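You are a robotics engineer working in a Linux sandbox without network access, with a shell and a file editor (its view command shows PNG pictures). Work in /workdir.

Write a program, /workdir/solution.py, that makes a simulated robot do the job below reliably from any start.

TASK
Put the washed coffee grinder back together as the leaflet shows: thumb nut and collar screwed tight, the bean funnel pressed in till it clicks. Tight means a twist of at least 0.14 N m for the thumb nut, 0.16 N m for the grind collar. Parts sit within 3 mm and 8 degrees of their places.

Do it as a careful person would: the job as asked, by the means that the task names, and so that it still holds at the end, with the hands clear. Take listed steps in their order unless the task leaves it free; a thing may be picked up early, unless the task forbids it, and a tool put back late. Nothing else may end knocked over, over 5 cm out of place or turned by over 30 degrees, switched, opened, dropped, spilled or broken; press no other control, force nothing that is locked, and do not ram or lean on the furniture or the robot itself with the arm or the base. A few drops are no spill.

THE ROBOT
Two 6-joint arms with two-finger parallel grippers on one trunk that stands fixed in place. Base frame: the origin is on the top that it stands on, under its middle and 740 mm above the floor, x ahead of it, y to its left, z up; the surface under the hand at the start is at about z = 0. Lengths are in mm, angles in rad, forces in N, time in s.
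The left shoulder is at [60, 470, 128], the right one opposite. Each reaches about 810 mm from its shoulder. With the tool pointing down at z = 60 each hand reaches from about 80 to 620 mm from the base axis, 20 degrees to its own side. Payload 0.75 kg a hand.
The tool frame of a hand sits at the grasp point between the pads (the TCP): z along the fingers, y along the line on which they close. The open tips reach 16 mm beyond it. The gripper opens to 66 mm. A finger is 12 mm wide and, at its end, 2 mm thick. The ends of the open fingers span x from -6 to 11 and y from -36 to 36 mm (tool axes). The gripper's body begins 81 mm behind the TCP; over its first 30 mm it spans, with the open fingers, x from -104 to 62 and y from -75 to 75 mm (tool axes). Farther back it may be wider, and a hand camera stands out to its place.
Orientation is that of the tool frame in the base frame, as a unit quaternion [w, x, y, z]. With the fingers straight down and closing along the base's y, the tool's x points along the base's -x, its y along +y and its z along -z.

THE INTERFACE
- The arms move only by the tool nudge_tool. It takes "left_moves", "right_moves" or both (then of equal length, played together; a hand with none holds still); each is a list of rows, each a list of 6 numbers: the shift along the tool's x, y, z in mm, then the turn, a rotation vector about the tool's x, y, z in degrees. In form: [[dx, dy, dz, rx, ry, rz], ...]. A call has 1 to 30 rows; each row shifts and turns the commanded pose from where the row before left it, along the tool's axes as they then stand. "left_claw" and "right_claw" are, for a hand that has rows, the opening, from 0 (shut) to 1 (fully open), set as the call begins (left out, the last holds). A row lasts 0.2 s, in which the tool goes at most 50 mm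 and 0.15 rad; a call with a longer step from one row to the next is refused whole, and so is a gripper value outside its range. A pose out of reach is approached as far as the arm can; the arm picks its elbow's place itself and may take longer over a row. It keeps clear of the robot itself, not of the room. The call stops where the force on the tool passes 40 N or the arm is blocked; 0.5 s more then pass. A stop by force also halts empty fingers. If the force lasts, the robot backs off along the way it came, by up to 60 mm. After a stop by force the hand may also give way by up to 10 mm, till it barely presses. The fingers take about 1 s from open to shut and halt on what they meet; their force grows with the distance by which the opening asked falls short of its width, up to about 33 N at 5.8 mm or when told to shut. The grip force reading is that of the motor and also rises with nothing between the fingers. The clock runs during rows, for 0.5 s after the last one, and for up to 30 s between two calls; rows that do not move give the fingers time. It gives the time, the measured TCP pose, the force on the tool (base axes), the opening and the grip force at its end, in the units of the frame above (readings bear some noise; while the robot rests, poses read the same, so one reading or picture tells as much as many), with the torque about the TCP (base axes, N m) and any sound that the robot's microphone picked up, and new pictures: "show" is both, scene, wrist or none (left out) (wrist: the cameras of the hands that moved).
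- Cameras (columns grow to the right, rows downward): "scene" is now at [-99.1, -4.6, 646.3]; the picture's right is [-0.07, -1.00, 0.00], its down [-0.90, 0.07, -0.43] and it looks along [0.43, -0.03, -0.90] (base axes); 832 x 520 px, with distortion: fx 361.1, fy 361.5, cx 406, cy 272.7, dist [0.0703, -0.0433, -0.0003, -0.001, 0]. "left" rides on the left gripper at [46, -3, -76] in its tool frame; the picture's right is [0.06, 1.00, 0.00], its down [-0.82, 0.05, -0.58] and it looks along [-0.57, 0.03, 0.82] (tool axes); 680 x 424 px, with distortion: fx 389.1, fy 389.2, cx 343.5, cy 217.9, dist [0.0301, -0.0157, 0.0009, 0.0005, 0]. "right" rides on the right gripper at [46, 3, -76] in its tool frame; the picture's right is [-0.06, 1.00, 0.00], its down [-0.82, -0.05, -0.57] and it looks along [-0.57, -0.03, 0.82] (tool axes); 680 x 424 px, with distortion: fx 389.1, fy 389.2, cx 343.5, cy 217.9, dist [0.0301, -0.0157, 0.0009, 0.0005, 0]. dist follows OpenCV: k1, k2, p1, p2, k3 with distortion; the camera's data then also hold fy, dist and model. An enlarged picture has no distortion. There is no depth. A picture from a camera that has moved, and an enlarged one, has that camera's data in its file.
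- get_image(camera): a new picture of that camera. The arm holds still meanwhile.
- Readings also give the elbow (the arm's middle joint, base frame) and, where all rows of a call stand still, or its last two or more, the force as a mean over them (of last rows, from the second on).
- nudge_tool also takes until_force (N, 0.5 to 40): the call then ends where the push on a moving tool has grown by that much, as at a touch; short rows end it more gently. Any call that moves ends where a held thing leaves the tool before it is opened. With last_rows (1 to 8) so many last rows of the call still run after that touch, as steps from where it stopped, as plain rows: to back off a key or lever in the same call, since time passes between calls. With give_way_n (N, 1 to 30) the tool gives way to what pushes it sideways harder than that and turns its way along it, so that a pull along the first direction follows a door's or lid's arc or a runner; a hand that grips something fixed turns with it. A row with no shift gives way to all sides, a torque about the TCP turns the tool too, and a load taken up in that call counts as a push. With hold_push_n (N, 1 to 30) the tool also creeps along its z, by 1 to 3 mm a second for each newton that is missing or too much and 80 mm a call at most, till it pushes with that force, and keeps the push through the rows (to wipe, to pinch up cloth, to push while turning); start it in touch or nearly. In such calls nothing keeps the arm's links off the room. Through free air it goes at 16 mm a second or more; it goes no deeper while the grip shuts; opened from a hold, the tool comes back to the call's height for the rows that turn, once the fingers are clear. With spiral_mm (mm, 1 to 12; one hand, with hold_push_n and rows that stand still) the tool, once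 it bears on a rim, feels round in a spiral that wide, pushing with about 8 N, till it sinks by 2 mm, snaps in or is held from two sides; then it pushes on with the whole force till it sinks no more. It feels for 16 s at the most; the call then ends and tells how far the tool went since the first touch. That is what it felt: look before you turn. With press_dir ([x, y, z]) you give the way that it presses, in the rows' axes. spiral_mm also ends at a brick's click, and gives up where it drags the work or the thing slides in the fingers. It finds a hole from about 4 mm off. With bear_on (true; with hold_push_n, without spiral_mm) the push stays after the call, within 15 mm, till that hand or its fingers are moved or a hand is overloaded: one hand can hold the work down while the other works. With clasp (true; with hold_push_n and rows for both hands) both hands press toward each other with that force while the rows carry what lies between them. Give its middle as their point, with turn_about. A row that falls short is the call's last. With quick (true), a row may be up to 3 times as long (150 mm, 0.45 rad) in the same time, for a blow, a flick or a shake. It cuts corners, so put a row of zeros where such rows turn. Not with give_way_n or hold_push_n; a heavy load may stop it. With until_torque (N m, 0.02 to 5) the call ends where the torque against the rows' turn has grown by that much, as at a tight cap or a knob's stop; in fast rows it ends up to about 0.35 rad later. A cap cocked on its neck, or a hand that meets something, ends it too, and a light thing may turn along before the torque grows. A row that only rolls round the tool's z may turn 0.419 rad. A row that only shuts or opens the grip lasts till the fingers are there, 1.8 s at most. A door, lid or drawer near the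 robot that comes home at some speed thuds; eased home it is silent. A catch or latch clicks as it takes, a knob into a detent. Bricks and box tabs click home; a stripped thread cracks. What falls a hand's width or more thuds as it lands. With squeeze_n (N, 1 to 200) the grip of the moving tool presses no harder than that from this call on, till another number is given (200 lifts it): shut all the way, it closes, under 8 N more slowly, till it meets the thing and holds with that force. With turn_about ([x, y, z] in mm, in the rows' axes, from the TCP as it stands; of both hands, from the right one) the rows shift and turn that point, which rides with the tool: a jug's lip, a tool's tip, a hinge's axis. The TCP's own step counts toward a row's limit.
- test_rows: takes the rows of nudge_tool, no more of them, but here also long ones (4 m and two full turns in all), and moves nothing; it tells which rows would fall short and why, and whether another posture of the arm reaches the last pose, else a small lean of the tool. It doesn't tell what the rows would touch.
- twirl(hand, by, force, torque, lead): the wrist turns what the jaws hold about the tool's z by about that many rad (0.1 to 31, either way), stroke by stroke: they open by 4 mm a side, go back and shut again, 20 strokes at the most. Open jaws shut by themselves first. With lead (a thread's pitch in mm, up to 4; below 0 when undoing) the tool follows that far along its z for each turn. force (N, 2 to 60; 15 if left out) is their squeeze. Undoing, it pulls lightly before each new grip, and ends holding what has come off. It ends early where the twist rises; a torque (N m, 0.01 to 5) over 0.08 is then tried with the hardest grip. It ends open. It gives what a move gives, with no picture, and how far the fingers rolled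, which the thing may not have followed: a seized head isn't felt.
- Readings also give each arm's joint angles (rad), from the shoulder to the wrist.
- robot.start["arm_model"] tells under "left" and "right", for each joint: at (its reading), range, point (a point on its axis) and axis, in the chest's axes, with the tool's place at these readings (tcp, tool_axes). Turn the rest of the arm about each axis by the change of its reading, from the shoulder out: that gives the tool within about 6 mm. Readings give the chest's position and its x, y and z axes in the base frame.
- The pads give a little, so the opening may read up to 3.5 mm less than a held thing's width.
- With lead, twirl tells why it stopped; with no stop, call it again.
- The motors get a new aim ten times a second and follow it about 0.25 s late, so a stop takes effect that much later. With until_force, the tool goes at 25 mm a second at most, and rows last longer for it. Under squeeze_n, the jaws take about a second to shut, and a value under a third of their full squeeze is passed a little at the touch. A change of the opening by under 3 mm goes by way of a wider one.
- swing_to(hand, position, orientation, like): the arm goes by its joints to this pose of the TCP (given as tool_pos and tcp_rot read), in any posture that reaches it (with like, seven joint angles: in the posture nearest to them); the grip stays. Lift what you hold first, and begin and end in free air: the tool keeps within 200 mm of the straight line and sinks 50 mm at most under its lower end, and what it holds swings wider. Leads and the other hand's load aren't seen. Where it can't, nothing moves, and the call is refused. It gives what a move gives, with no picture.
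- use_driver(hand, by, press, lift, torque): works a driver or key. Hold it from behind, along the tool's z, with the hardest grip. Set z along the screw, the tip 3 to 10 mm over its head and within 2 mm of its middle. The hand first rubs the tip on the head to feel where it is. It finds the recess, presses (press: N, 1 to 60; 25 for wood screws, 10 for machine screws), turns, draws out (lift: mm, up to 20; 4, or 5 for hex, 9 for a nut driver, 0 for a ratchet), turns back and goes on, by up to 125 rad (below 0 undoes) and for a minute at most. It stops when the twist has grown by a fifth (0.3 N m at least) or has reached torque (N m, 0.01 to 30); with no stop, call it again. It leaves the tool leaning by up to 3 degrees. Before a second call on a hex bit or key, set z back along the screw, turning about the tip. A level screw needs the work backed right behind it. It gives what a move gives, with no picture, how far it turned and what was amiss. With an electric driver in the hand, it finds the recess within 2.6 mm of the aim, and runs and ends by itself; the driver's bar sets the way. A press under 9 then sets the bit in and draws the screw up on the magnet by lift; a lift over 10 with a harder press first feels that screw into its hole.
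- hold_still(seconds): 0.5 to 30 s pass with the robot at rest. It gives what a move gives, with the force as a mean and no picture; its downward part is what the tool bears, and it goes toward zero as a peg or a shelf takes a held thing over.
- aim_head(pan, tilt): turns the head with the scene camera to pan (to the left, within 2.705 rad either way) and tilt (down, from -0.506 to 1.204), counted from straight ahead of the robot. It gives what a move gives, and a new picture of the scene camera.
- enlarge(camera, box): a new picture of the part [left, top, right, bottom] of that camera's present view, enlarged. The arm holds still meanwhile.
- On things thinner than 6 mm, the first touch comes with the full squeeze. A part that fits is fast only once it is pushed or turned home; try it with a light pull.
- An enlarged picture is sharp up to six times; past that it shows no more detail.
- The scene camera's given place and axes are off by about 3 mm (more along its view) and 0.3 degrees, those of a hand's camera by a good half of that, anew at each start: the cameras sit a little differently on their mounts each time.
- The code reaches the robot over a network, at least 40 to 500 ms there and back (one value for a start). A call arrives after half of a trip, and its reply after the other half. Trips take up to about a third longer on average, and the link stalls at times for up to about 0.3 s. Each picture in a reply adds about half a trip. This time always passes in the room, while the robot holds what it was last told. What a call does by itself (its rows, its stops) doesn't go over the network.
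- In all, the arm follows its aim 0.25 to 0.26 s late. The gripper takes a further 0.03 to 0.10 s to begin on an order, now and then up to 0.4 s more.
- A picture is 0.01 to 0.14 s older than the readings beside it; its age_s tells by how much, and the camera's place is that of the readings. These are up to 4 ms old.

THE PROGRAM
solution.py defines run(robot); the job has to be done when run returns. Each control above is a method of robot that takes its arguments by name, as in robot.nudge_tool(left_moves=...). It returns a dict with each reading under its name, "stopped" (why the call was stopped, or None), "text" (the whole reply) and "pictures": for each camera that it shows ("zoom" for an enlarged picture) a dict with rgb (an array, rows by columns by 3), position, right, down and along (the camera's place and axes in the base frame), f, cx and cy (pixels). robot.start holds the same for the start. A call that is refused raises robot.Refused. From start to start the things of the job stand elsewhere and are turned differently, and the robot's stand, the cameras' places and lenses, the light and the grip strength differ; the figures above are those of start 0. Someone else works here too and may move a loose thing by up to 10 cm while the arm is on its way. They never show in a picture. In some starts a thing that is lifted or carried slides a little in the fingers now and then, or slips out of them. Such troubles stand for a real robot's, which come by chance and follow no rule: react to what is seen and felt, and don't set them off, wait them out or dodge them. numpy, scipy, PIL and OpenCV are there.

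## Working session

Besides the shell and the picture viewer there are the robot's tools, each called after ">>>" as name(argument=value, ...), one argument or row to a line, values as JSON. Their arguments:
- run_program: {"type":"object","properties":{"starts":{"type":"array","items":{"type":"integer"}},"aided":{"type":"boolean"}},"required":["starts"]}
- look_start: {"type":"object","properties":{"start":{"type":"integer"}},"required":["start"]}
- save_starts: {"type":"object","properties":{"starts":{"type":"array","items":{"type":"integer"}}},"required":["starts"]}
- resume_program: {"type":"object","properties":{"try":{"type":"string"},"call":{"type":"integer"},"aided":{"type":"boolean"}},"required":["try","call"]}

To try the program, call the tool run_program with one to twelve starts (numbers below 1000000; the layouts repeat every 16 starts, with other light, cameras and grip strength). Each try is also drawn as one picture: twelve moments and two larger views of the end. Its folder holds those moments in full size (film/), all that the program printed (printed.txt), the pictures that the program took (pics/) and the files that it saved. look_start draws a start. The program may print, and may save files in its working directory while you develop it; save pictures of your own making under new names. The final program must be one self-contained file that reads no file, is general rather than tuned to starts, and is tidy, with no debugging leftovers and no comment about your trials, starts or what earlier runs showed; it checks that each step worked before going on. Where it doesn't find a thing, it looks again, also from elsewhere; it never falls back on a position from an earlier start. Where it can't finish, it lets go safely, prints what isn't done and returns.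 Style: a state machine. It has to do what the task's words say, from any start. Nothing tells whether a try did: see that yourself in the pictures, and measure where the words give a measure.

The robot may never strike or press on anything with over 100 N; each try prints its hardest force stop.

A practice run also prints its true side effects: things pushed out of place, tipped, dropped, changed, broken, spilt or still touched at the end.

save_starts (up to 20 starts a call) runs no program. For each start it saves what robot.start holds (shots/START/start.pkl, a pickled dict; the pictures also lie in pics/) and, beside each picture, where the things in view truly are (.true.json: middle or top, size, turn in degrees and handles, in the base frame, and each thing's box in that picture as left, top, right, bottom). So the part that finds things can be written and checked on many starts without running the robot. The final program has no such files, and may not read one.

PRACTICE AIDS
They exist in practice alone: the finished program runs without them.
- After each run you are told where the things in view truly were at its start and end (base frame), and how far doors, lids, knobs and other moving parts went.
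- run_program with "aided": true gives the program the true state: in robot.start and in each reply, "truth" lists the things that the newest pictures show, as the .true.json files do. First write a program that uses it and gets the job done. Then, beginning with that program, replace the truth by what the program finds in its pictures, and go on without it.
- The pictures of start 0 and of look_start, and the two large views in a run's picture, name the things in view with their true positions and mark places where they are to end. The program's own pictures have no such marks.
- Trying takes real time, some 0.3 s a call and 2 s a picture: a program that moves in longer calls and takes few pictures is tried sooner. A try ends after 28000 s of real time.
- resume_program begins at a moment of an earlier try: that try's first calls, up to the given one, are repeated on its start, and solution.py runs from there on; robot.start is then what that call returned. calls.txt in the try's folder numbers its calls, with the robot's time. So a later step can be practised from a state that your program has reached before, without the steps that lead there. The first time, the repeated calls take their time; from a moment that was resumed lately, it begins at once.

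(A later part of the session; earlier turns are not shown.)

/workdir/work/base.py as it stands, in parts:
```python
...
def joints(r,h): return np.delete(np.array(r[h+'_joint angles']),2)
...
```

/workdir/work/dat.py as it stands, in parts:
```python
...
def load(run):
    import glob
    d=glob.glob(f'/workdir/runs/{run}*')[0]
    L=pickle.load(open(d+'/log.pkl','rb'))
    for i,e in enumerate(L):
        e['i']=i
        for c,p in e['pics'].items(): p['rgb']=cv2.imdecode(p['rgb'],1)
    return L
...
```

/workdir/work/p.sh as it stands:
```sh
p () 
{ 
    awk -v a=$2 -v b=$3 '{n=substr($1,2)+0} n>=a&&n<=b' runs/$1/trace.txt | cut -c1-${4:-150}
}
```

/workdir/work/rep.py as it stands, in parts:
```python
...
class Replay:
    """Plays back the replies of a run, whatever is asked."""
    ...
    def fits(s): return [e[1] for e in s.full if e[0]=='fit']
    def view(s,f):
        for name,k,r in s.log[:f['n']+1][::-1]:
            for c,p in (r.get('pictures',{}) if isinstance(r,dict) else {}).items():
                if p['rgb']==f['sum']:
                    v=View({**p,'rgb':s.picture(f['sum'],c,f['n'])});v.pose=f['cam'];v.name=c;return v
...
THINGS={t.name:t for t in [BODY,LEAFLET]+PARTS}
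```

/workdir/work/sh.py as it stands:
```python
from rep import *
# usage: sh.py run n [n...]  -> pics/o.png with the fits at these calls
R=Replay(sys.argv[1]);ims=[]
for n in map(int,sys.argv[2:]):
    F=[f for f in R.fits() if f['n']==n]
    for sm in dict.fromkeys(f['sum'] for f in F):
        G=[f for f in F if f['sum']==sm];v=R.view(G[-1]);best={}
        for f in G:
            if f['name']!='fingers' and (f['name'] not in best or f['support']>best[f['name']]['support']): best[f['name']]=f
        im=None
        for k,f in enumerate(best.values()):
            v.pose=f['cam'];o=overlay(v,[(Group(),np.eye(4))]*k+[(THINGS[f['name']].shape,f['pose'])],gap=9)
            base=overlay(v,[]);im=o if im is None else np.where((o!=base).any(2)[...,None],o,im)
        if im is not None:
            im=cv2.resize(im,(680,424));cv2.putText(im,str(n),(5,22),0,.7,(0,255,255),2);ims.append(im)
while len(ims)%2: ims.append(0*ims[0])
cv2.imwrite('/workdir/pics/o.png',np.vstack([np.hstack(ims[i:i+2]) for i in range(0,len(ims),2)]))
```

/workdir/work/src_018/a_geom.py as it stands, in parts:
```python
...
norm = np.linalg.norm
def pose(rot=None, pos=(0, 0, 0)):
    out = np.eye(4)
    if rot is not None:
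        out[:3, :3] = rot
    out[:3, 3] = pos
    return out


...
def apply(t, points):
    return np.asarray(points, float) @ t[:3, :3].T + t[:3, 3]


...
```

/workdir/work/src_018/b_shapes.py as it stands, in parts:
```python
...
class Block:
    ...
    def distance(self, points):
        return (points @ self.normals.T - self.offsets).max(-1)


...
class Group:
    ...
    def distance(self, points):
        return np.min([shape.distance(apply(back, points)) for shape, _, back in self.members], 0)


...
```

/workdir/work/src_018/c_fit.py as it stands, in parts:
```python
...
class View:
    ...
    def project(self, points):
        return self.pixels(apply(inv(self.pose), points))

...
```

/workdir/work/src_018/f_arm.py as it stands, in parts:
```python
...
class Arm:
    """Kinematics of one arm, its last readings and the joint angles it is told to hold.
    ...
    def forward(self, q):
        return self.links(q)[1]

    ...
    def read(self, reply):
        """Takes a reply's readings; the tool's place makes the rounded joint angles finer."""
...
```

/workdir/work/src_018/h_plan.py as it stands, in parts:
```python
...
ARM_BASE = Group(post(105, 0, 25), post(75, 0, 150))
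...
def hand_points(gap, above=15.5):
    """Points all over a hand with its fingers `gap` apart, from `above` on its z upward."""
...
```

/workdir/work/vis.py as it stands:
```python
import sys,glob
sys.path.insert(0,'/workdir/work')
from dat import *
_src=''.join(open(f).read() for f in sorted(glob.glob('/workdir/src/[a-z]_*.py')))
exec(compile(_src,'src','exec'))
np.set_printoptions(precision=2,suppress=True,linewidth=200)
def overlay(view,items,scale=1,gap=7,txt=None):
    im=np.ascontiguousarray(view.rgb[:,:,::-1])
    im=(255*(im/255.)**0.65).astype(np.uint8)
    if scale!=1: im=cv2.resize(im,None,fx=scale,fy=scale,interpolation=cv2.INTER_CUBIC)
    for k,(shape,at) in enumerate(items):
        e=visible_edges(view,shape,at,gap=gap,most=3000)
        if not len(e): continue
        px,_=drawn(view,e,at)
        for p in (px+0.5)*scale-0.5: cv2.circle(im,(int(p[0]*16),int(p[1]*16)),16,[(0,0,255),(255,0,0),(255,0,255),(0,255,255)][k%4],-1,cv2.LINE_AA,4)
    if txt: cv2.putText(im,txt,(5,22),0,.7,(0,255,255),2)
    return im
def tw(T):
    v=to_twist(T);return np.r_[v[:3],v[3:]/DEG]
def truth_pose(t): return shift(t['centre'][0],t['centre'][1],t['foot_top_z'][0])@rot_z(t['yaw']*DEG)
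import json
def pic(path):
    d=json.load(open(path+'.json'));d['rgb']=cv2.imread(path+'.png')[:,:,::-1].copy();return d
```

```bash
cd /workdir && source work/p.sh; p 018_start50 440 566 170 | grep -v "n0 s0" | grep -v "push\|gap" | cut -c1-125 | head -150; cd work; python sh.py 018_start50 522 526 530 564
```

```text
#440 992s    !! {'heard': 'snap'}
#440 992s -- let_go
#443 998s -- check
#444 999s    fit grinder body  0.74 n79 s0 [-0.4 -0.3  0.2 -0.1  0.  -0. ]
#444 999s    fit bean funnel  0.60 n405 s0 [-0.1  0.3 -0.3 -0.1 -0.2 -0. ]
#444 999s    fit bean funnel wide 0.60 n405 s0 [-0.1  0.4 -0.2 -0.1 -0.2 -0. ]
#444 999s    seated bean funnel [-0.   0.2 -0.3] tilt 0.2
#444 999s    TRUTH bean funnel [-0.1  0. ] [205.0, 285.0] yaw -179.0 tilt 0 | body [325.0, 90.0, 99.0] -90.0 0
#444 999s -- tick_off
#444 999s -- choose
#445 1007s ===== finger guard right at [ 239.8 -254.7   -0. ] tilt 0 lean 0 skew [0. 0. 0.] rest [190. -80.]
#445 1007s -- approach
#448 1014s    fit finger guard  0.75 n203 s0 [-0.3  0.4 -0.2  0.1  0.  -0. ]
#448 1014s    fit finger guard wide 0.75 n203 s0 [-0.3  0.4 -0.2  0.1 -0.  -0. ]
#448 1014s -- hover
#450 1017s    fit finger guard  0.72 n252 s0 [-0.3 -0.2  0.2 -0.   0.1 -0. ]
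#450 1017s    fit finger guard wide 0.72 n253 s0 [-0.3 -0.2  0.2 -0.   0.1 -0. ]
#450 1017s -- take
#459 1032s    fit finger guard  0.69 n229 s0 [ 0.2 -0.2  0.2 -0.1 -0.2 -0. ]
#459 1032s    fit finger guard wide 0.69 n228 s0 [ 0.2 -0.2  0.3 -0.  -0.3 -0. ]
#459 1032s -- set_down
#461 1037s    fit finger guard  0.70 n228 s0 [-0.1  0.   0.1  0.  -0.   0. ]
#461 1037s    fit finger guard wide 0.72 n232 s0 [-0.1  0.   0.2  0.1 -0.1  0. ]
#466 1047s    fit finger guard  0.74 n231 s0 [ 0.  -0.5  0.2  0.  -0.  -0. ]
#466 1047s -- choose
#467 1053s ===== finger guard left at [189.4 -78.9   0. ] tilt 0 lean 24 skew [0. 0. 0.] rest None
#467 1053s -- approach
#470 1063s    fit finger guard  0.61 n200 s0 [ 1.3 -0.1 -1.2  0.1 -0.1  0.1]
#470 1063s    fit finger guard wide 0.61 n200 s0 [ 1.3 -0.1 -1.3  0.1 -0.   0. ]
#470 1063s -- hover
#472 1066s    fit finger guard  0.62 n161 s0 [ 0.6 -0.1 -0.3  0.  -0.1 -0.1]
#472 1066s    fit finger guard wide 0.61 n161 s0 [ 0.6 -0.  -0.2  0.  -0.  -0. ]
#472 1066s -- take
#478 1077s    fit finger guard  0.53 n258 s0 [ 0.2 -0.   0.6  0.1 -0.1  0. ]
#478 1077s    fit finger guard wide 0.54 n260 s0 [ 0.2  0.   0.7  0.2 -0.2  0. ]
#478 1077s -- carry
#479 1077s    fit grinder body  0.65 n136 s0 [ 0.  0.  0. -0.  0.  0.]
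#479 1077s    fit grinder body wide 0.79 n105 s2 [ 7.7  0.2 -0.   0.   0.   0.1]
#480 1086s -- align
#481 1087s    fit finger guard  0.57 n260 s0 [-0.1  0.   0.1 -0.1  0.   0. ]
#481 1087s    fit finger guard wide 0.58 n259 s0 [-0.   0.   0.2 -0.2 -0.1  0. ]
#481 1087s    fit grinder body  0.02 n2 s0 [ 0. -0.  0. -0. -0.  0.]
#481 1087s    fit bean funnel  0.68 n124 s13 [-7.9 -2.3 -0.3 -0.1  0.8 -0.7]
#482 1087s    fit grinder body  0.62 n66 s0 [-0. -0. -0.  0.  0.  0.]
#482 1087s    fit bean funnel  0.24 n569 s1 [-0.2  0.  -0.3 -0.  -0.1 -0. ]
#482 1087s    fit silicone seal  0.18 n58 s0 [ 0.  0.  0.  0. -0. -0.]
#482 1087s    fit finger guard  0.43 n234 s0 [-0.2 -0.2 -0.3 -0.  -0.   0. ]
#482 1087s    sighted [  6.   1. 299.] doubt 0.57
#482 1087s    TRUTH finger guard [7.9 0. ] [298.0, 354.0] yaw 172.0 tilt 0 | body [325.0, 90.0, 99.0] -90.0 0
#485 1095s    fit finger guard  0.56 n259 s0 [-0.  0.  0.  0.  0. -0.]
#485 1095s    fit finger guard wide 0.56 n254 s0 [-0.   0.1  0.1 -0.   0.1 -0. ]
#485 1095s    fit grinder body  0.68 n16 s0 [ 0.9 -0.1  0.5 -0.  -0.1 -0. ]
#485 1095s    fit bean funnel  0.55 n263 s6 [-1.5  0.9  1.4  0.  -0.4 -0.3]
#485 1095s    sighted [ -0.1  -0.5 243.3] doubt 0.44
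#485 1095s    TRUTH finger guard [ 0.9 -1. ] [243.0, 299.0] yaw 171.0 tilt 1 | body [325.0, 90.0, 99.0] -90.0 0
#485 1095s    aligned [ -0.1  -0.5 243.3]
#485 1095s -- insert
#488 1102s -- let_go
#491 1108s -- check
#492 1109s    fit grinder body  0.06 n5 s0 [-0.  0. -0.  0.  0.  0.]
#492 1109s    fit bean funnel  0.59 n249 s0 [ 0.   0.3  0.   0.  -0.1 -0. ]
#492 1109s    fit finger guard  0.65 n144 s4 [-0.8 -0.6 -0.2  0.  -0.9 -0. ]
#492 1109s    fit finger guard wide 0.67 n146 s0 [-0.6 -1.1 -0.9  0.1 -0.9  0. ]
#492 1109s    seated finger guard [-0.4 -0.3 -0.2] tilt 0.9
#492 1109s    TRUTH finger guard [-1.1 -1. ] [225.0, 280.0] yaw 172.0 tilt 0 | body [325.0, 90.0, 99.0] -90.0 0
#492 1109s -- tick_off
#492 1109s -- choose
#493 1117s ===== funnel lid right at [ 469.6 -315.1   -0. ] tilt 0 lean 0 skew [0. 0. 0.] rest [ 230. -120.]
#493 1117s -- approach
#496 1122s    fit funnel lid  0.72 n132 s2 [ 0.9 -3.1 -1.9 -0.4  0.  -0.2]
#496 1122s    fit funnel lid wide 0.80 n132 s1 [ 1.5 -3.1 -2.4 -0.2  0.4 -0. ]
#496 1122s -- hover
#498 1126s    fit funnel lid  0.83 n127 s0 [-0.7  0.  -0.3 -0.1 -0.   0. ]
#498 1126s    fit funnel lid wide 0.83 n127 s0 [-0.7  0.  -0.2 -0.  -0.   0. ]
#498 1126s -- take
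#503 1134s    fit funnel lid  0.79 n124 s1 [-0.3 -0.2 -0.1  0.2 -0.7 -0. ]
#503 1134s    fit funnel lid wide 0.79 n123 s0 [-0.3 -0.2 -0.1  0.2 -0.8 -0. ]
#503 1134s -- set_down
#505 1141s    fit funnel lid  0.82 n123 s0 [ 0.  0. -0. -0.  0.  0.]
#505 1141s    fit funnel lid wide 0.83 n123 s0 [ 0.   0.  -0.  -0.   0.1 -0. ]
#510 1151s    fit funnel lid  0.82 n115 s0 [ 0.5  0.   0.7 -0.  -0.2  0.1]
#510 1151s -- choose
#511 1156s ===== funnel lid left at [ 229.8 -119.7    0. ] tilt 0 lean 24 skew [0. 0. 0.] rest None
#511 1156s -- approach
#514 1166s    fit funnel lid  0.71 n133 s8 [ 3.2 -7.2 -2.5 -0.4 -0.3  0.4]
#514 1166s    fit funnel lid wide 0.72 n134 s2 [ 3.3 -7.  -2.2  0.  -0.3  0.1]
#514 1166s -- hover
#516 1169s    fit funnel lid  0.77 n135 s0 [-0.1  0.1  0.2 -0.1 -0.1 -0.1]
#516 1169s    fit funnel lid wide 0.77 n136 s0 [-0.   0.1  0.3 -0.1 -0.1 -0.1]
#516 1169s -- take
#521 1178s    fit funnel lid  0.79 n131 s1 [ 0.5  0.6  0.1 -0.6  0.3  0. ]
#521 1178s    fit funnel lid wide 0.80 n131 s0 [ 0.5  0.7  0.  -0.7  0.4  0. ]
#521 1178s -- carry
#522 1178s    fit grinder body  0.70 n139 s0 [ 0.2  0.  -0.   0.   0.  -0. ]
#522 1178s    fit grinder body wide 0.72 n137 s0 [ 0.3  0.1 -0.   0.   0.  -0.1]
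#524 1190s -- align
#525 1191s    fit funnel lid  0.77 n131 s0 [ 0.   0.1  0.  -0.1  0.1 -0. ]
#525 1191s    fit funnel lid wide 0.78 n131 s0 [ 0.1  0.2 -0.  -0.2  0.2  0. ]
#526 1191s    fit grinder body  0.67 n56 s0 [-0. -0. -0.  0.  0.  0.]
#526 1191s    fit finger guard  0.33 n209 s0 [-0.1  0.1  0.  -0.   0.  -0. ]
#526 1191s    fit bean funnel  0.31 n422 s0 [-0.  -0.1 -0.1  0.  -0.   0. ]
#526 1191s    fit funnel lid  0.77 n185 s2 [-0.6 -0.2 -1.4  0.4 -0.1 -0. ]
#526 1191s    sighted [ -1.2  -1.8 303. ] doubt 1.05
#526 1191s    TRUTH funnel lid [ 4.9 -2. ] [304.0, 336.0] yaw 157.0 tilt 0 | body [325.0, 90.0, 99.0] -90.0 0
#529 1197s    fit funnel lid  0.79 n131 s0 [ 0.   0.1 -0.  -0.1  0.1 -0. ]
#529 1197s    fit funnel lid wide 0.79 n130 s0 [ 0.   0.1 -0.  -0.3  0.1  0. ]
#530 1197s    fit grinder body  0.63 n70 s0 [-0. -0. -0.  0.  0.  0.]
#530 1197s    fit finger guard  0.31 n199 s0 [-0.   0.1  0.  -0.   0.  -0. ]
#530 1197s    fit bean funnel  0.30 n398 s0 [-0.  -0.1 -0.1  0.  -0.   0. ]
#530 1197s    fit funnel lid  0.76 n183 s1 [ 0.2  0.2 -0.3  0.2 -0.1  0. ]
#530 1197s    sighted [  0.6  -0.1 293.4] doubt 0.88
#530 1197s    TRUTH funnel lid [6.9 0. ] [294.0, 326.0] yaw 157.0 tilt 1 | body [325.0, 90.0, 99.0] -90.0 0
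#531 1201s    aligned [  0.    0.3 290.2]
#531 1201s -- insert
#533 1204s -- let_go
#536 1210s -- check
#538 1211s    fit grinder body  0.66 n103 s0 [-0. -0. -0.  0.  0.  0.]
#538 1211s    fit funnel lid  0.51 n206 s0 [ 0.1 -0.2  0.1 -0.  -0.5  0. ]
#538 1211s    fit funnel lid wide 0.84 n205 s2 [-0.8 -1.4  4.3 -1.1 -4.6  0. ]
#538 1211s TROUBLE check the funnel lid does not sit right
#538 1211s    TRUTH funnel lid [ 3.9 -1. ] [277.0, 319.0] yaw 157.0 tilt 5 | body [325.0, 90.0, 99.0] -90.0 0
#538 1211s -- recover
#538 1211s -- choose
#538 1211s -- survey
#546 1219s    fit grinder body  0.56 n414 s0 [-0.1  0.  -0.   0.  -0.  -0. ]
#546 1219s    fit grinder body wide 0.74 n459 s2 [-7.3 -0.1 -0.   0.   0.  -0.1]
#546 1219s    fit funnel lid  0.42 n130 s0 [ 0.2 -0.1 -0.   0.   0.  -0. ]
#546 1219s    missing [] True
#546 1219s -- calibrate
#546 1219s -- seek
#546 1219s -- choose
#546 1219s -- inspect
#549 1237s    fit grinder body  0.65 n48 s0 [-0.1 -0.7  0.3 -0.1  0.   0. ]
#549 1237s    fit funnel lid  0.30 n166 s3 [ 1.6 -0.6  0.2  0.6  0.9  0.2]
#549 1237s    fit funnel lid wide 0.82 n166 s7 [ 6.8 -1.8  3.8 -0.9 -4.6  0.4]
#549 1237s    seated funnel lid [ 4.9 -1.2  5.3] tilt 4.8
#549 1237s    TRUTH funnel lid [ 3.9 -1. ] [277.0, 319.0] yaw 157.0 tilt 5 | body [325.0, 90.0, 99.0] -90.0 0
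#549 1237s ===== funnel lid left at [361.9  89.7 282.4] tilt 5 lean 16 skew [0. 0. 0.] rest None
#549 1237s -- approach
#552 1243s    fit funnel lid  0.82 n131 s0 [-0.3 -0.7  0.2 -0.1 -0.1 -0.1]
#552 1243s    fit funnel lid wide 0.82 n132 s0 [-0.3 -0.8  0.1 -0.1 -0.2 -0. ]
#552 1243s -- hover
#554 1248s    fit funnel lid  0.79 n129 s1 [ 0.6  1.1  0.3  0.2 -0.1 -0. ]
#554 1248s    fit funnel lid wide 0.83 n128 s1 [ 0.3  1.4  0.3 -0.1 -0.3  0. ]
#554 1248s -- take
#560 1258s    fit funnel lid  0.82 n122 s1 [-0.5  0.6  0.4 -0.5 -0.4  0. ]
#560 1258s    fit funnel lid wide 0.83 n122 s0 [-0.6  0.7  0.4 -0.6 -0.5 -0. ]
#560 1258s -- carry
#561 1258s    fit grinder body  0.80 n532 s0 [ 0. -0. -0. -0. -0. -0.]
#561 1258s    fit grinder body wide 0.80 n532 s0 [-0. -0. -0. -0. -0. -0.]
```

View /workdir/pics/o.png

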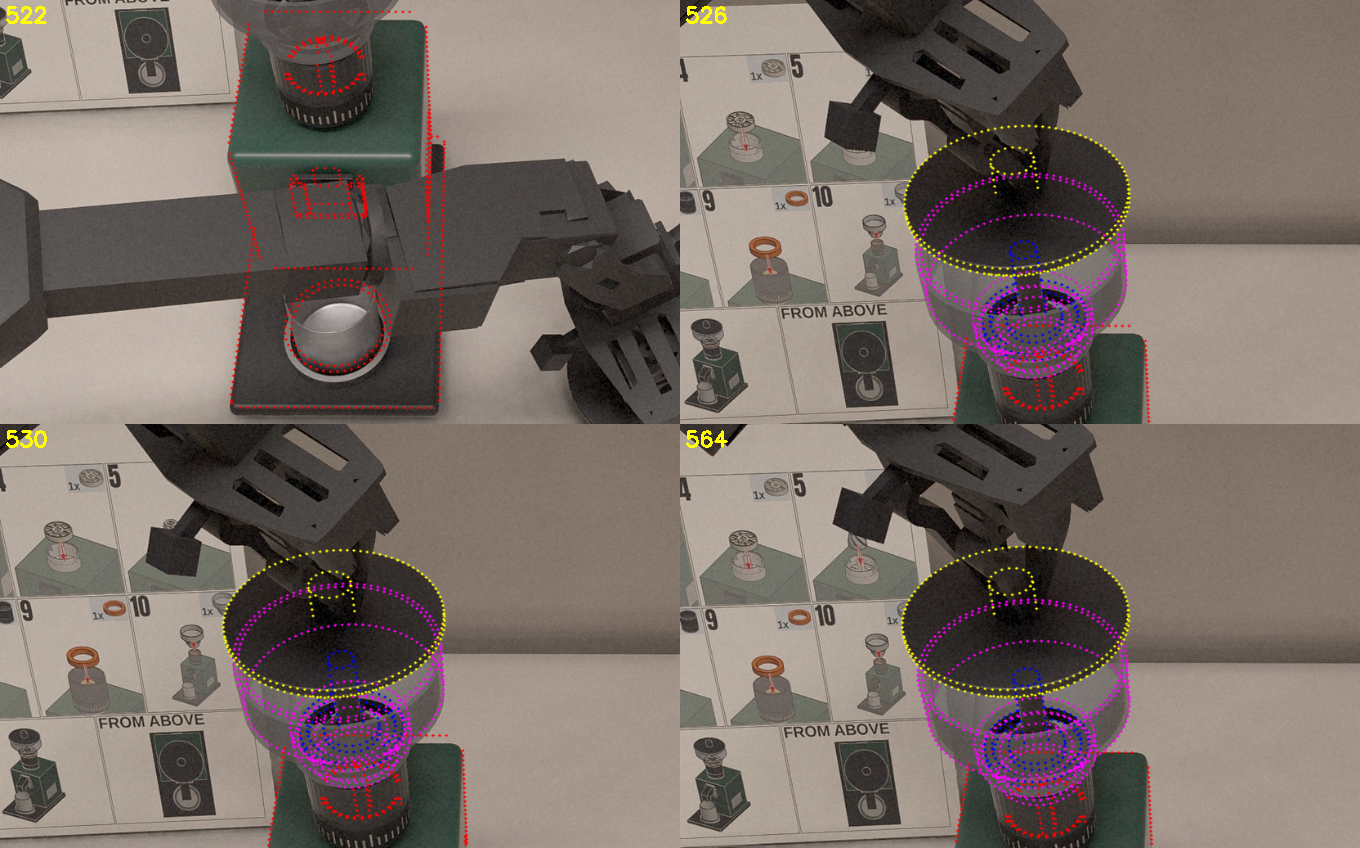

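```bash
cd /workdir && source work/p.sh; f(){ echo "--- $1"; p $1 $2 $3 190 | grep -v "n0 s0"; }; f 018_start48 256 270; f 018_start52 107 112; f 018_start52 120 136; f 018_start54 180 193; f 018_start59 136 162 | grep -v -E "#(14[5-9]|15[0-3]) .*fit"
```

```text
--- 018_start48
#256 512s    roll -0.17 True tilt 6.5 screwed 6.02 twist 0.33 gap 22.3
#257 512s    gap 37 -> 37.2 0.1
#259 515s    fit grinder body  0.80 n563 s0 [-0.  -0.1 -0.  -0.  -0.   0. ]
#259 515s    fit grinder body wide 0.80 n563 s0 [-0.  -0.1 -0.  -0.  -0.   0. ]
#259 515s -- check
#260 516s    fit grinder body  0.75 n251 s0 [-0.1  0.1  0.5  0.   0.  -0.3]
#260 516s    fit thumb nut  0.80 n74 s0 [-0.   0.1  0.3  0.   0.1 -0. ]
#260 516s    fit thumb nut wide 0.83 n77 s0 [-0.4 -0.2  1.3  2.2 -0.1 -0. ]
#260 516s    seated thumb nut [-0.   0.   0.3] tilt 0.1
#260 516s    TRUTH thumb nut [-0.1  0. ] [186.0, 200.0] yaw -47.0 tilt 0 | body [325.0, -10.0, 99.0] -90.0 0
#260 516s -- tick_off
#260 516s -- choose
#260 516s ===== ring burr right at [530.1 -28.   -0. ] tilt 0 lean 32 skew [0. 0. 0.] rest None
#260 516s -- approach
#261 522s    gap 61.8 -> 61.3 0.0
#263 526s    fit ring burr  0.83 n121 s0 [ 0.1  0.1 -1.1 -0.1  0.   0. ]
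#263 526s    fit ring burr wide 0.83 n121 s0 [ 0.1  0.2 -1.2 -0.1  0.1  0. ]
#263 526s    fit ring burr  0.86 n121 s0 [ 0.   0.1 -0.1  0.   0.  -0.4]
#263 526s ===== ring burr right at [530.2 -27.9  -0. ] tilt 0 lean 40 skew [0. 0. 0.] rest None
#263 526s -- hover
#265 532s    fit ring burr  0.82 n201 s0 [-0.4  0.1  0.3  0.   0.1 -0.1]
#265 532s    fit ring burr wide 0.82 n201 s0 [-0.4  0.   0.3  0.   0.  -0.2]
#265 532s -- take
#268 539s    gap 0 -> 48.4 32.5
#268 539s TROUBLE take the fingers did not close on the ring burr
#268 539s    TRUTH ring burr [168.9 -21. ] [0.0, 23.0] yaw -173.0 tilt 0 | body [325.0, -10.0, 99.0] -90.0 0
#268 539s -- recover
#269 540s    gap 51.8 -> 51.5 0.1
#270 543s -- choose
#270 543s -- survey
--- 018_start52
#107 231s -- check
#108 232s    fit grinder body  0.76 n340 s0 [ 0.1  0.2 -0.1  0.1  0.   0. ]
#108 232s    fit sweeper wheel  0.80 n165 s1 [-0.4 -0.1  0.4 -0.1 -0.3  0.3]
#108 232s    fit sweeper wheel wide 0.83 n164 s0 [-0.7  0.1  0.9 -0.  -0.   0.3]
#108 232s    seated sweeper wheel [-0.2 -0.1  0.4] tilt 0.3
#108 232s    TRUTH sweeper wheel [-0.1  0. ] [155.0, 164.0] yaw -90.0 tilt 0 | body [375.0, 40.0, 99.0] -90.0 0
#108 232s -- tick_off
#108 232s -- choose
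#108 232s ===== cone burr left at [172.8 323.   -0. ] tilt 0 lean 16 skew [0. 0. 0.] rest None
#108 232s -- approach
#109 234s    gap 46.6 -> 46.4 0.0
#111 238s    fit cone burr  0.40 n47 s1 [ 2.5 -0.5  0.8 -0.1 -0.4 -0.1]
#111 238s    fit cone burr wide 0.38 n51 s0 [ 2.7 -0.3  0.3 -0.  -0.1  0.1]
#111 238s TROUBLE approach the cone burr is not where it was seen
#111 238s    TRUTH cone burr [-235.1  282. ] [0.0, 22.0] yaw -142.0 tilt 0 | body [375.0, 40.0, 99.0] -90.0 0
#111 238s -- recover
#112 240s    gap 46.4 -> 46.4 0.1
--- 018_start52
#121 246s    fit grinder body  0.78 n496 s0 [ 0. -0. -0.  0.  0.  0.]
#121 246s    fit grinder body wide 0.78 n496 s0 [ 0.2 -0.  -0.   0.   0.   0. ]
#121 246s    fit thumb nut  0.90 n40 s0 [ 0.  0. -0. -0. -0.  0.]
#121 246s    fit ring burr  0.71 n78 s0 [-0.  -0.  -0.  -0.   0.  -0.1]
#121 246s    fit grind collar  0.73 n116 s0 [-0. -0.  0.  0. -0. -0.]
#121 246s    fit silicone seal  0.95 n73 s0 [-0. -0.  0.  0. -0. -0.]
#121 246s    fit bean funnel  0.59 n379 s0 [ 0.  0. -0. -0.  0. -0.]
#121 246s    fit finger guard  0.68 n142 s0 [ 0. -0. -0.  0. -0. -0.]
#121 246s    fit funnel lid  0.73 n108 s0 [ 0.  -0.  -0.1  0.   0.  -0. ]
#121 246s    fit cone burr  0.37 n39 s1 [-0.4  0.  -6.6 -0.1 -0.4 -0. ]
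#121 246s    fit cone burr  0.79 n38 s0 [ 0.  0. -0. -0. -0.  0.]
#121 246s    missing [] True
#121 246s -- calibrate
#121 246s -- seek
#121 246s -- choose
#121 246s ===== cone burr left at [172.7 323.   -0. ] tilt 0 lean 16 skew [0. 0. 0.] rest None
#121 246s -- approach
#123 263s    fit cone burr  0.40 n45 s1 [ 2.9  0.   0.7 -0.  -0.5 -0. ]
#123 263s    fit cone burr wide 0.42 n49 s0 [ 3.  -0.   0.3 -0.1 -0.1 -0. ]
#123 263s TROUBLE approach the cone burr is not where it was seen
#123 263s    TRUTH cone burr [-235.1  282. ] [0.0, 22.0] yaw -142.0 tilt 0 | body [375.0, 40.0, 99.0] -90.0 0
#123 263s -- recover
#124 268s    gap 46.4 -> 46.4 0.0
#125 271s -- choose
#125 271s -- survey
#133 275s    fit grinder body  0.78 n496 s0 [ 0. -0. -0.  0.  0.  0.]
#133 275s    fit grinder body wide 0.80 n453 s0 [ 0.2 -0.  -0.   0.   0.  -0. ]
#133 275s    fit thumb nut  0.90 n40 s0 [ 0.  0. -0. -0. -0.  0.]
#133 275s    fit ring burr  0.72 n78 s0 [-0.  -0.  -0.  -0.   0.  -0.1]
#133 275s    fit grind collar  0.73 n116 s0 [-0. -0.  0.  0. -0. -0.]
#133 275s    fit silicone seal  0.95 n73 s0 [ 0. -0.  0.  0. -0. -0.]
#133 275s    fit bean funnel  0.60 n379 s0 [ 0. -0. -0. -0.  0.  0.]
#133 275s    fit finger guard  0.67 n142 s0 [ 0. -0. -0.  0. -0. -0.]
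#133 275s    fit funnel lid  0.74 n108 s0 [ 0.  -0.  -0.1  0.   0.  -0. ]
#133 275s    fit cone burr  0.39 n39 s1 [-0.4  0.5 -6.6 -0.7 -0.5 -0. ]
#133 275s    fit cone burr  0.80 n38 s0 [ 0.   0.  -0.  -0.  -0.   0.1]
#133 275s    missing [] True
#133 275s -- calibrate
#133 275s -- seek
#133 275s -- choose
#133 275s ===== cone burr left at [172.8 323.   -0. ] tilt 0 lean 16 skew [0. 0. 0.] rest None
#133 275s -- approach
#135 292s    fit cone burr  0.66 n35 s0 [ 2.2 -0.5  0.6 -0.1 -0.3  0.1]
#135 292s    fit cone burr wide 0.66 n35 s0 [ 2.2 -0.5  0.5 -0.1 -0.1  0.1]
#135 292s    turn unclear
#135 292s    fit thumb nut  0.91 n42 s0 [ 0.6 -0.1 -0.5  0.   0.   0.2]
#135 292s    fit grind collar  0.82 n60 s0 [-0.1  0.6 -0.9  0.   0.1  0.2]
#135 292s    fit silicone seal  0.95 n18 s0 [-0.4  0.3 -0.3 -0.   0.   0.2]
#135 292s -- hover
--- 018_start54
#182 412s    fit thumb nut  0.79 n73 s0 [-0.  0. -0. -0.  0.  0.]
#182 412s    fit thumb nut wide 0.78 n74 s0 [-0.   0.1 -0.   0.   0.1  0. ]
#182 412s    fit grinder body  0.57 n163 s0 [-0.   0.1  0.2  0.  -0.   0. ]
#182 412s    sighted [ -0.8   0.4 206.5] doubt 0.48
#182 412s    TRUTH thumb nut [-1.1  1. ] [206.0, 221.0] yaw 52.0 tilt 0 | body [375.0, -60.0, 99.0] -90.0 0
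#184 416s    aligned [ -0.1   0.5 201.5]
#184 416s -- insert
#185 417s    push 2 [  0.2   0.1 193.9] F [11.7, 12.6, 4.7] M [-0.26, 0.13, -0.03] gap 23.9
#186 419s    push 2 [ -0.2   0.  192.5] F [10.7, 12.2, 5.1] M [-0.33, 0.14, -0.03] gap 23.9
#186 419s -- let_go
#187 420s    push 2 [ -0.8  -0.3 195.2] F [-1.2, -1.3, -6.2] M [0.2, -0.21, -0.02] gap 23.9
#188 422s    gap 35 -> 34.7 0.0
#189 424s -- reach_thread
#190 425s    gap 43.0 -> 42.8 0.1
#192 432s    fit grinder body  0.58 n189 s0 [-0.1 -0.5 -0.8 -0.1  0.  -0.1]
#192 432s    fit thumb nut  0.46 n79 s1 [-0.4 -0.1  0.5  0.1 -0.4  0. ]
#192 432s    fit thumb nut wide 0.66 n81 s0 [ 0.1  0.2  3.4 -0.3 -0.5  0. ]
#192 432s TROUBLE reach_thread the thumb nut is not on its thread
#192 432s    TRUTH thumb nut [-0.1  0. ] [192.0, 206.0] yaw 54.0 tilt 0 | body [375.0, -60.0, 99.0] -90.0 0
#192 432s -- recover
#193 434s    gap 42.8 -> 42.8 0.1
--- 018_start59
#136 364s    gap 52.1 -> 52.4 0.1
#137 366s -- check
#138 367s    fit grinder body  0.78 n308 s1 [ 0.4 -0.  -0.   0.1 -0.   0.1]
#138 367s    fit sweeper wheel  0.82 n139 s1 [-0.4 -0.2  0.5 -0.1 -0.1  0.3]
#138 367s    fit sweeper wheel wide 0.83 n140 s0 [-0.6  0.   0.8 -0.1  0.   0.3]
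#138 367s    seated sweeper wheel [-0.2 -0.1  0.4] tilt 0.2
#138 367s    TRUTH sweeper wheel [-0.1  0. ] [155.0, 164.0] yaw 90.0 tilt 0 | body [275.0, -60.0, 99.0] -90.0 0
#138 367s -- tick_off
#138 367s -- choose
#138 367s ===== cone burr left at [143.  339.8  -0. ] tilt 0 lean 0 skew [0. 0. 0.] rest [150.  80.]
#138 367s -- approach
#139 372s    gap 46.6 -> 46.4 0.0
#141 378s    fit cone burr  0.34 n35 s0 [ 0.4 -1.5  0.5 -0.2 -0.1  0.1]
#141 378s    fit cone burr wide 0.49 n32 s1 [-1.9 -6.6  0.3 -0.1  0.   0. ]
#141 378s    fit cone burr  0.77 n32 s0 [-0.1 -0.2 -0.1  0.   0.   0.1]
#141 378s ===== cone burr left at [140.9 334.   -0. ] tilt 0 lean 24 skew [0. 0. 0.] rest None
#141 378s -- hover
#143 385s    fit cone burr  0.62 n97 s0 [-0.1  0.3  0.9 -0.1 -0.1 -0.1]
#143 385s    fit cone burr wide 0.63 n97 s0 [-0.   0.3  1.  -0.1 -0.2 -0.1]
#143 385s -- take
#144 388s    !! {'left hand out of reach, approached as far as the arm can': "row 2 (row 2: the arm would meet the robot's body; short by 5.0 mm and 0.0 rad)"}
#144 388s TROUBLE take the arm was stopped
#144 388s    TRUTH cone burr [-170.1  400. ] [0.0, 22.0] yaw -36.0 tilt 0 | body [275.0, -60.0, 99.0] -90.0 0
#144 388s -- recover
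#145 389s    gap 46.4 -> 46.4 0.1
#146 391s -- choose
#146 391s -- survey
#154 399s    fit grinder body  0.78 n489 s0 [ 0.  0.  0. -0.  0. -0.]
#154 399s    fit grinder body wide 0.78 n489 s0 [ 0.   0.1  0.  -0.   0.  -0. ]
#154 399s    fit cone burr  0.33 n39 s0 [ 0.9  0.4  0.   0.   0.  -0. ]
#154 399s    fit thumb nut  0.84 n46 s0 [-0.  0. -0.  0. -0. -0.]
#154 399s    fit ring burr  0.67 n69 s0 [ 0. -0. -0. -0.  0. -0.]
#154 399s    fit grind collar  0.74 n137 s0 [-0. -0.  0.  0. -0.  0.]
#154 399s    fit silicone seal  0.95 n72 s0 [-0.  0.  0.  0. -0.  0.]
#154 399s    fit bean funnel  0.52 n349 s0 [ 0.  -0.  -0.1  0.   0.   0. ]
#154 399s    fit finger guard  0.67 n143 s0 [-0. -0. -0.  0. -0.  0.]
#154 399s    fit funnel lid  0.68 n106 s0 [ 0.  -0.  -0.1  0.   0.   0. ]
#154 399s    missing [] True
#154 399s -- calibrate
#154 399s -- seek
#154 399s -- choose
#154 399s ===== cone burr left at [140.4 334.7   0. ] tilt 0 lean 24 skew [0. 0. 0.] rest None
#154 399s -- approach
#156 414s    fit cone burr  0.68 n33 s0 [-1.1 -1.8 -0.3 -0.3  0.1  0.2]
#156 414s    fit cone burr wide 0.68 n33 s0 [-1.1 -1.7 -0.1 -0.1  0.   0.2]
#156 414s    fit grind collar  0.91 n20 s2 [-1.9 -2.8  2.  -0.4  0.1 -0.6]
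#156 414s -- hover
#158 420s    fit cone burr  0.63 n94 s1 [ 0.3  1.3  0.   0.1 -0.3 -0.1]
#158 420s    fit cone burr wide 0.65 n94 s0 [ 0.5  1.4  0.3 -0.1 -0.1  0. ]
#158 420s -- take
#159 423s    !! {'left hand out of reach, approached as far as the arm can': "row 4 (row 4: the arm would meet the robot's body; short by 7.0 mm and 0.0 rad)"}
#159 423s TROUBLE take the arm was stopped
#159 423s    TRUTH cone burr [-170.1  400. ] [0.0, 22.0] yaw -36.0 tilt 0 | body [275.0, -60.0, 99.0] -90.0 0
#159 423s -- recover
#160 424s    gap 46.4 -> 46.4 0.0
#161 427s -- choose
#161 427s -- survey
```

```bash
cd /workdir/work && cat > t34.py <<'E'
from rep import *
ims=[]
for run,ns in (('018_start52',(111,123,135,137)),('018_start59',(141,143)),('018_start56',(158,160)),('018_start54',(192,))):
    R=Replay(run)
    for n in ns:
        name='cone burr' if run!='018_start54' else 'thumb nut'
        F=[f for f in R.fits() if f['name']==name and f['n']==n]
        if not F: continue
        f=max(F,key=lambda f:f['support']);v=R.view(f)
        P=THINGS[name];c=v.project(apply(f['pose'],(0,0,P.height/2)));d=norm(apply(f['pose'],(0,0,P.height/2))-v.pose[:3,3])
        r=int(1.9*P.radius*389/d);x,y=c.astype(int);s=4
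        for items in ([],[(P.shape,f['pose'])]):
            im=cv2.copyMakeBorder(overlay(v,items,scale=s),900,900,900,900,0)[900+s*(y-r):900+s*(y+r),900+s*(x-r):900+s*(x+r)]
            im=cv2.resize(im,(260,260),interpolation=cv2.INTER_AREA);cv2.putText(im,'%d %.2f'%(n,f['support']),(3,16),0,.5,(0,255,255),1);ims.append(im)
while len(ims)%6: ims.append(0*ims[0])
cv2.imwrite('/workdir/pics/o.png',np.vstack([np.hstack(ims[i:i+6]) for i in range(0,len(ims),6)]))
E
python t34.py; source p.sh; cd ..; p 018_start56 152 161 150 | grep -v "n0 s0"
```

```text
#152 379s    push 2 [ -0.   -0.6 177.4] F [6.0, 5.8, 1.0] M [0.07, 0.04, 0.02] gap 40.6
#153 380s    gap 52.1 -> 52.6 0.0
#154 382s -- check
#155 383s    fit grinder body  0.75 n316 s1 [ 0.1 -0.8 -0.1 -0.2 -0.  -0.1]
#155 383s    fit sweeper wheel  0.72 n165 s1 [ 0.1 -0.3  0.4  0.5 -0.2  0.1]
#155 383s    fit sweeper wheel wide 0.75 n165 s0 [-0.  -0.7  1.   0.3 -0.3  0.1]
#155 383s    seated sweeper wheel [ 0.1 -0.1  0.3] tilt 0.5
#155 383s    TRUTH sweeper wheel [-0.1  0. ] [155.0, 164.0] yaw -180.0 tilt 0 | body [375.0, -60.0, 99.0] -90.0 0
#155 383s -- tick_off
#155 383s -- choose
#155 383s ===== cone burr right at [188.3  60.8  -0. ] tilt 0 lean 16 skew [0. 0. 0.] rest None
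#155 383s -- approach
#156 385s    gap 46.6 -> 46.6 0.0
#158 390s    fit cone burr  0.57 n60 s1 [ 1.4  0.3  0.6  0.1 -0.1  0. ]
#158 390s    fit cone burr wide 0.59 n60 s0 [ 1.6  0.8  0.   0.  -0.   0.1]
#158 390s    turn unclear
#158 390s    fit ring burr  0.36 n76 s0 [ 0.1 -0.1  0.2  0.   0.  -0. ]
#158 390s -- hover
#160 393s    fit cone burr  0.35 n97 s0 [ 0.4 -0.1 -0.1 -0.  -0.   0.2]
#160 393s    fit cone burr wide 0.37 n97 s0 [ 0.7 -0.2 -0.3 -0.   0.   0.1]
#160 393s TROUBLE hover the cone burr is not where it was seen
#160 393s    TRUTH cone burr [-221.1  120. ] [0.0, 22.0] yaw 103.0 tilt 0 | body [375.0, -60.0, 99.0] -90.0 0
#160 393s -- recover
#161 395s    gap 46.6 -> 46.6 0.1
```

View /workdir/pics/o.png

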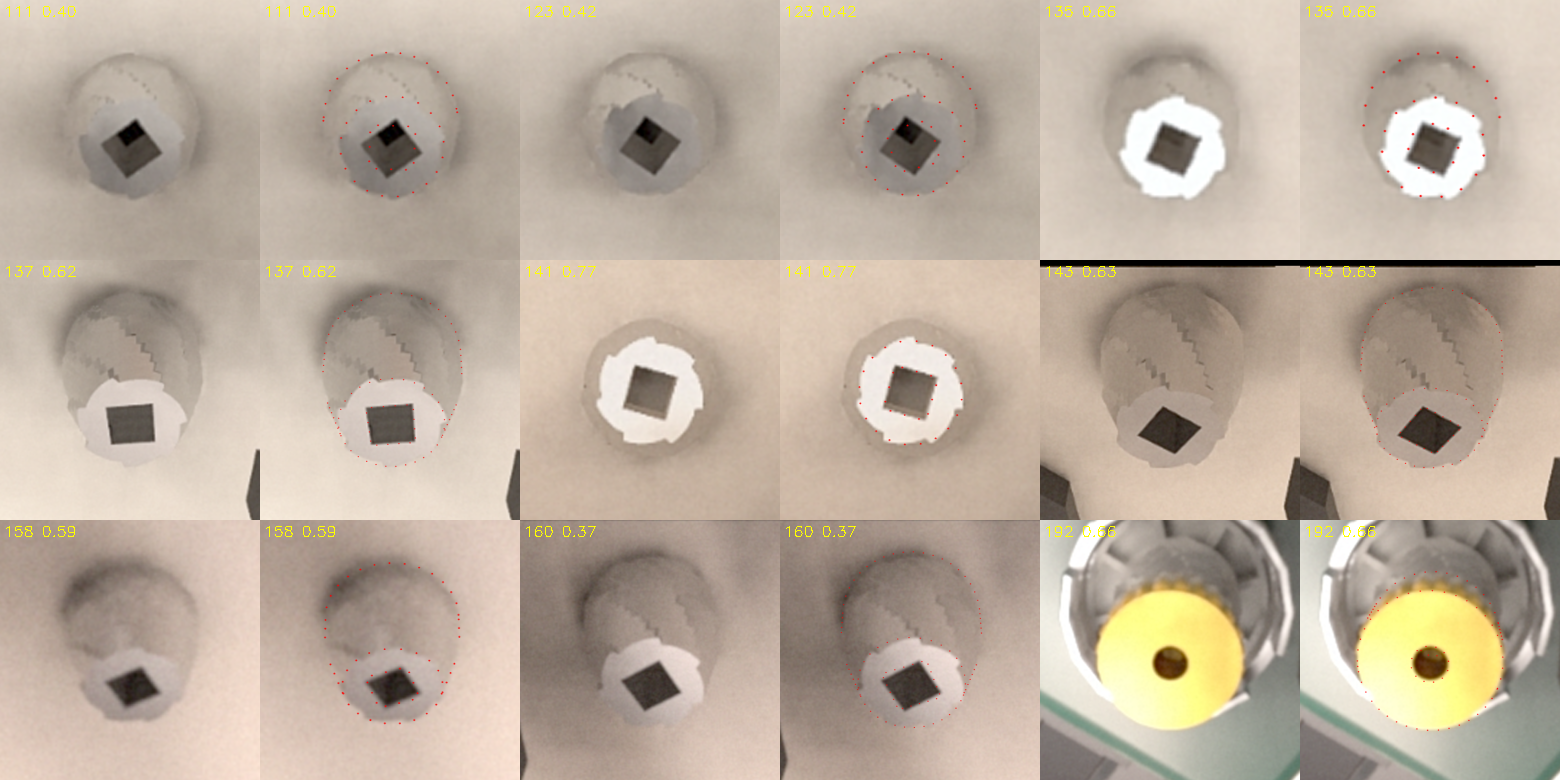

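```bash
cd /workdir/work && cat > t35.py <<'E'
from rep import *
rows=[]
for d in sorted(glob.glob('/workdir/runs/01[3478]_*')):
    try: L=pickle.load(open(d+'/log.pkl','rb'))
    except Exception: continue
    C=[e for e in L if e[0] not in('fit','drive')]
    st=C[0][2];arms={s:Arm(s,st) for s in('left','right')}
    for i,(n,k,r) in enumerate(C):
        if n!='nudge_tool' or not isinstance(r,dict): continue
        s='left' if 'left_moves' in k else 'right';a=arms[s];a.read(r)
        bad=[v for key,v in r.items() if 'out of reach' in key]
        T=a.forward(a.joints);P=apply(T,hand_points(round(a.gap)))-(*a.shoulder[:2],0)
        dist=ARM_BASE.distance(P);j=dist.argmin()
        if bad or dist.min()<25:
            rows.append((bool(bad),dist.min(),os.path.basename(d),i,s,np.round(P[j]),np.round(hand_points(round(a.gap))[j]),np.round(T[:3,3]-(*a.shoulder[:2],0)),a.joints.round(2),bad[0][:90] if bad else ''))
for r in sorted(rows,key=lambda r:(not r[0],r[1]))[:45]: print(r[0],'%.0f'%r[1],*r[2:])
E
python t35.py; source p.sh; cd ..; p 018_start59 160 190 150 | grep "====="
```

```text
True 20 018_start59 159 left [ 83. -91.  45.] [-12. -38. -15.] [  83. -129.   26.] [ 0.75 -0.15  2.56  0.22  1.09 -2.67] row 4 (row 4: the arm would meet the robot's body; short by 7.0 mm and 0.0 rad)
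True 22 018_start59 144 left [ 80. -97.  38.] [ -5. -29.   5.] [  82. -127.   40.] [ 0.75 -0.2   2.54  0.21  1.15 -2.63] row 2 (row 2: the arm would meet the robot's body; short by 5.0 mm and 0.0 rad)
True 413 014_start35 242 right [-21. 529. 166.] [  25.  -28. -215.] [ 52. 702.  54.] [ 1.63  0.95  0.89 -0.84  0.66  1.06] row 2 (row 2: the arm would meet the robot's body; short by 7.0 mm and 0.0 rad)
False 14 018_start48 159 left [   6. -120.   35.] [-12.  36. -15.] [  35. -141.   15.] [ 1.53 -0.12  2.58 -0.17  1.05  2.71] 
False 14 013_start32 185 left [   7. -120.   36.] [-12.  36. -15.] [  35. -142.   16.] [ 1.53 -0.12  2.58 -0.17  1.05  2.71] 
False 16 018_start48 160 left [ 51. -76. 139.] [-106.   23.  -90.] [  35. -140.   14.] [ 1.53 -0.12  2.58 -0.17  1.05  2.71] 
False 16 013_start32 183 left [ 51. -77. 159.] [-106.   23.  -90.] [  35. -142.   35.] [ 1.53 -0.19  2.56 -0.16  1.14  2.7 ] 
False 16 013_start32 184 left [ 52. -76. 157.] [-106.   23.  -90.] [  35. -141.   33.] [ 1.53 -0.19  2.56 -0.16  1.13  2.69] 
False 17 018_start48 158 left [ 51. -77. 157.] [-106.   23.  -90.] [  34. -142.   33.] [ 1.53 -0.18  2.56 -0.16  1.13  2.69] 
False 17 013_start32 186 left [ 52. -77. 139.] [-106.   23.  -90.] [  36. -141.   15.] [ 1.53 -0.12  2.58 -0.17  1.05  2.71] 
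False 17 018_start48 157 left [ 50. -79. 161.] [-106.   23.  -90.] [  33. -143.   37.] [ 1.54 -0.19  2.55 -0.16  1.15  2.69] 
False 17 018_start48 156 left [ 50. -79. 161.] [-106.   23.  -90.] [  33. -143.   37.] [ 1.54 -0.19  2.55 -0.16  1.15  2.69] 
False 17 013_start32 187 left [ 52. -76. 167.] [-106.   23.  -90.] [  36. -140.   43.] [ 1.53 -0.22  2.55 -0.16  1.18  2.68] 
False 18 013_start32 188 left [ 52. -76. 168.] [-106.   23.  -90.] [  36. -140.   44.] [ 1.53 -0.22  2.55 -0.16  1.18  2.68] 
False 18 018_start48 161 left [ 52. -77. 168.] [-106.   23.  -90.] [  34. -141.   44.] [ 1.53 -0.22  2.54 -0.15  1.18  2.67] 
False 18 018_start48 162 left [ 51. -77. 168.] [-106.   23.  -90.] [  34. -141.   44.] [ 1.53 -0.22  2.54 -0.15  1.18  2.67] 
False 20 018_start52 146 left [ 46. -84. 141.] [  21.  -75. -104.] [ 114. -148.   50.] [ 0.67 -0.5   2.71  0.32  0.8  -1.32] 
False 20 014_start43 159 left [ 84. -91.  37.] [-12. -38. -15.] [  83. -129.   18.] [ 0.74 -0.12  2.57  0.22  1.05 -2.68] 
False 20 018_start52 145 left [ 46. -84. 141.] [  21.  -75. -104.] [ 114. -148.   49.] [ 0.67 -0.5   2.71  0.32  0.8  -1.32] 
False 20 014_start37 143 left [  60. -112.   35.] [  9. -12.  16.] [  77. -117.   46.] [ 1.   -0.25  2.55 -0.01  1.19 -0.04] 
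False 20 014_start37 142 left [  60. -112.   34.] [  9. -12.  16.] [  76. -117.   46.] [ 1.   -0.25  2.55 -0.01  1.18 -0.04] 
False 20 018_start52 141 left [ 47. -85. 140.] [  21.  -75. -104.] [ 115. -148.   49.] [ 0.66 -0.5   2.71  0.32  0.79 -1.32] 
False 20 013_start32 182 left [ 51. -82. 162.] [-106.   23.  -90.] [  34. -146.   37.] [ 1.53 -0.18  2.53 -0.15  1.15  2.69] 
False 20 018_start52 140 left [ 47. -85. 140.] [  21.  -75. -104.] [ 115. -148.   49.] [ 0.67 -0.5   2.71  0.32  0.79 -1.32] 
False 20 018_start52 144 left [ 47. -85. 112.] [  21.  -75. -104.] [ 115. -148.   21.] [ 0.67 -0.39  2.76  0.39  0.64 -1.4 ] 
False 20 018_start52 143 left [ 48. -85. 112.] [  21.  -75. -104.] [ 116. -148.   21.] [ 0.66 -0.39  2.76  0.4   0.64 -1.42] 
False 20 018_start59 160 left [ 83. -91.  45.] [-12. -38. -15.] [  83. -129.   26.] [ 0.75 -0.15  2.56  0.22  1.09 -2.67] 
False 20 018_start52 142 left [ 48. -85. 111.] [  21.  -75. -104.] [ 117. -147.   20.] [ 0.66 -0.38  2.76  0.4   0.63 -1.41] 
False 20 018_start53 132 left [  60. -112.   37.] [  9. -12.  16.] [  77. -118.   48.] [ 0.99 -0.25  2.54 -0.    1.2  -0.04] 
False 20 013_start32 181 left [ 51. -82. 162.] [-106.   23.  -90.] [  34. -146.   37.] [ 1.53 -0.18  2.53 -0.15  1.15  2.68] 
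False 21 018_start53 133 left [  60. -112.   37.] [  9. -12.  16.] [  77. -118.   48.] [ 0.99 -0.25  2.54 -0.    1.2  -0.04] 
False 21 018_start59 175 left [ 86. -90.  37.] [-12. -38. -15.] [  84. -127.   17.] [ 0.68 -0.02  2.51  0.26  1.14 -2.77] 
False 21 014_start43 158 left [ 85. -91.  38.] [-12. -38. -15.] [  85. -129.   19.] [ 0.74 -0.12  2.56  0.22  1.06 -2.68] 
False 21 018_start59 145 left [ 79. -97.  37.] [ -5. -29.   5.] [  82. -127.   39.] [ 0.75 -0.19  2.54  0.21  1.15 -2.64] 
False 21 018_start53 131 left [  61. -113.    7.] [  9. -12.  16.] [  78. -119.   18.] [ 0.99 -0.15  2.58 -0.    1.05 -0.04] 
False 22 014_start37 141 left [  61. -113.    6.] [  9. -12.  16.] [  78. -119.   18.] [ 1.   -0.15  2.58 -0.01  1.05 -0.04] 
False 22 013_start34 54 left [ 98.   5. 139.] [ 62.  12. -72.] [149.  -4.  59.] [ 0.01 -0.43  2.6   0.02  1.12  0.05] 
False 22 013_start34 55 left [ 98.   5. 139.] [ 62.  12. -72.] [150.  -4.  59.] [ 0.01 -0.43  2.59  0.02  1.12  0.05] 
False 23 018_start59 143 left [ 80. -98.  42.] [ -5. -29.   5.] [  83. -128.   44.] [ 0.75 -0.21  2.53  0.2   1.17 -2.63] 
False 23 018_start53 128 left [  51. -117.   28.] [  9. -22.  16.] [  76. -117.   40.] [ 0.99 -0.23  2.56 -0.    1.16 -0.04] 
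False 23 018_start53 127 left [  51. -117.   28.] [  9. -22.  16.] [  77. -117.   40.] [ 0.99 -0.23  2.56 -0.    1.16 -0.04] 
False 23 018_start59 142 left [ 81. -98.  42.] [ -5. -29.   5.] [  83. -128.   44.] [ 0.75 -0.21  2.53  0.2   1.17 -2.63] 
False 23 014_start43 157 left [ 80. -98.  42.] [ -5. -30.   5.] [  83. -129.   44.] [ 0.75 -0.21  2.53  0.21  1.17 -2.64] 
False 23 014_start43 160 left [ 83. -96.  48.] [-15. -33. -25.] [  82. -129.   18.] [ 0.75 -0.12  2.57  0.23  1.05 -2.68] 
False 23 018_start53 129 left [  52. -117.   24.] [  9. -22.  16.] [  77. -118.   36.] [ 0.99 -0.21  2.56 -0.    1.14 -0.04] 
#169 434s ===== cone burr left at [139.8 336.    0. ] tilt 0 lean 32 skew [0. 0. 0.] rest None
```

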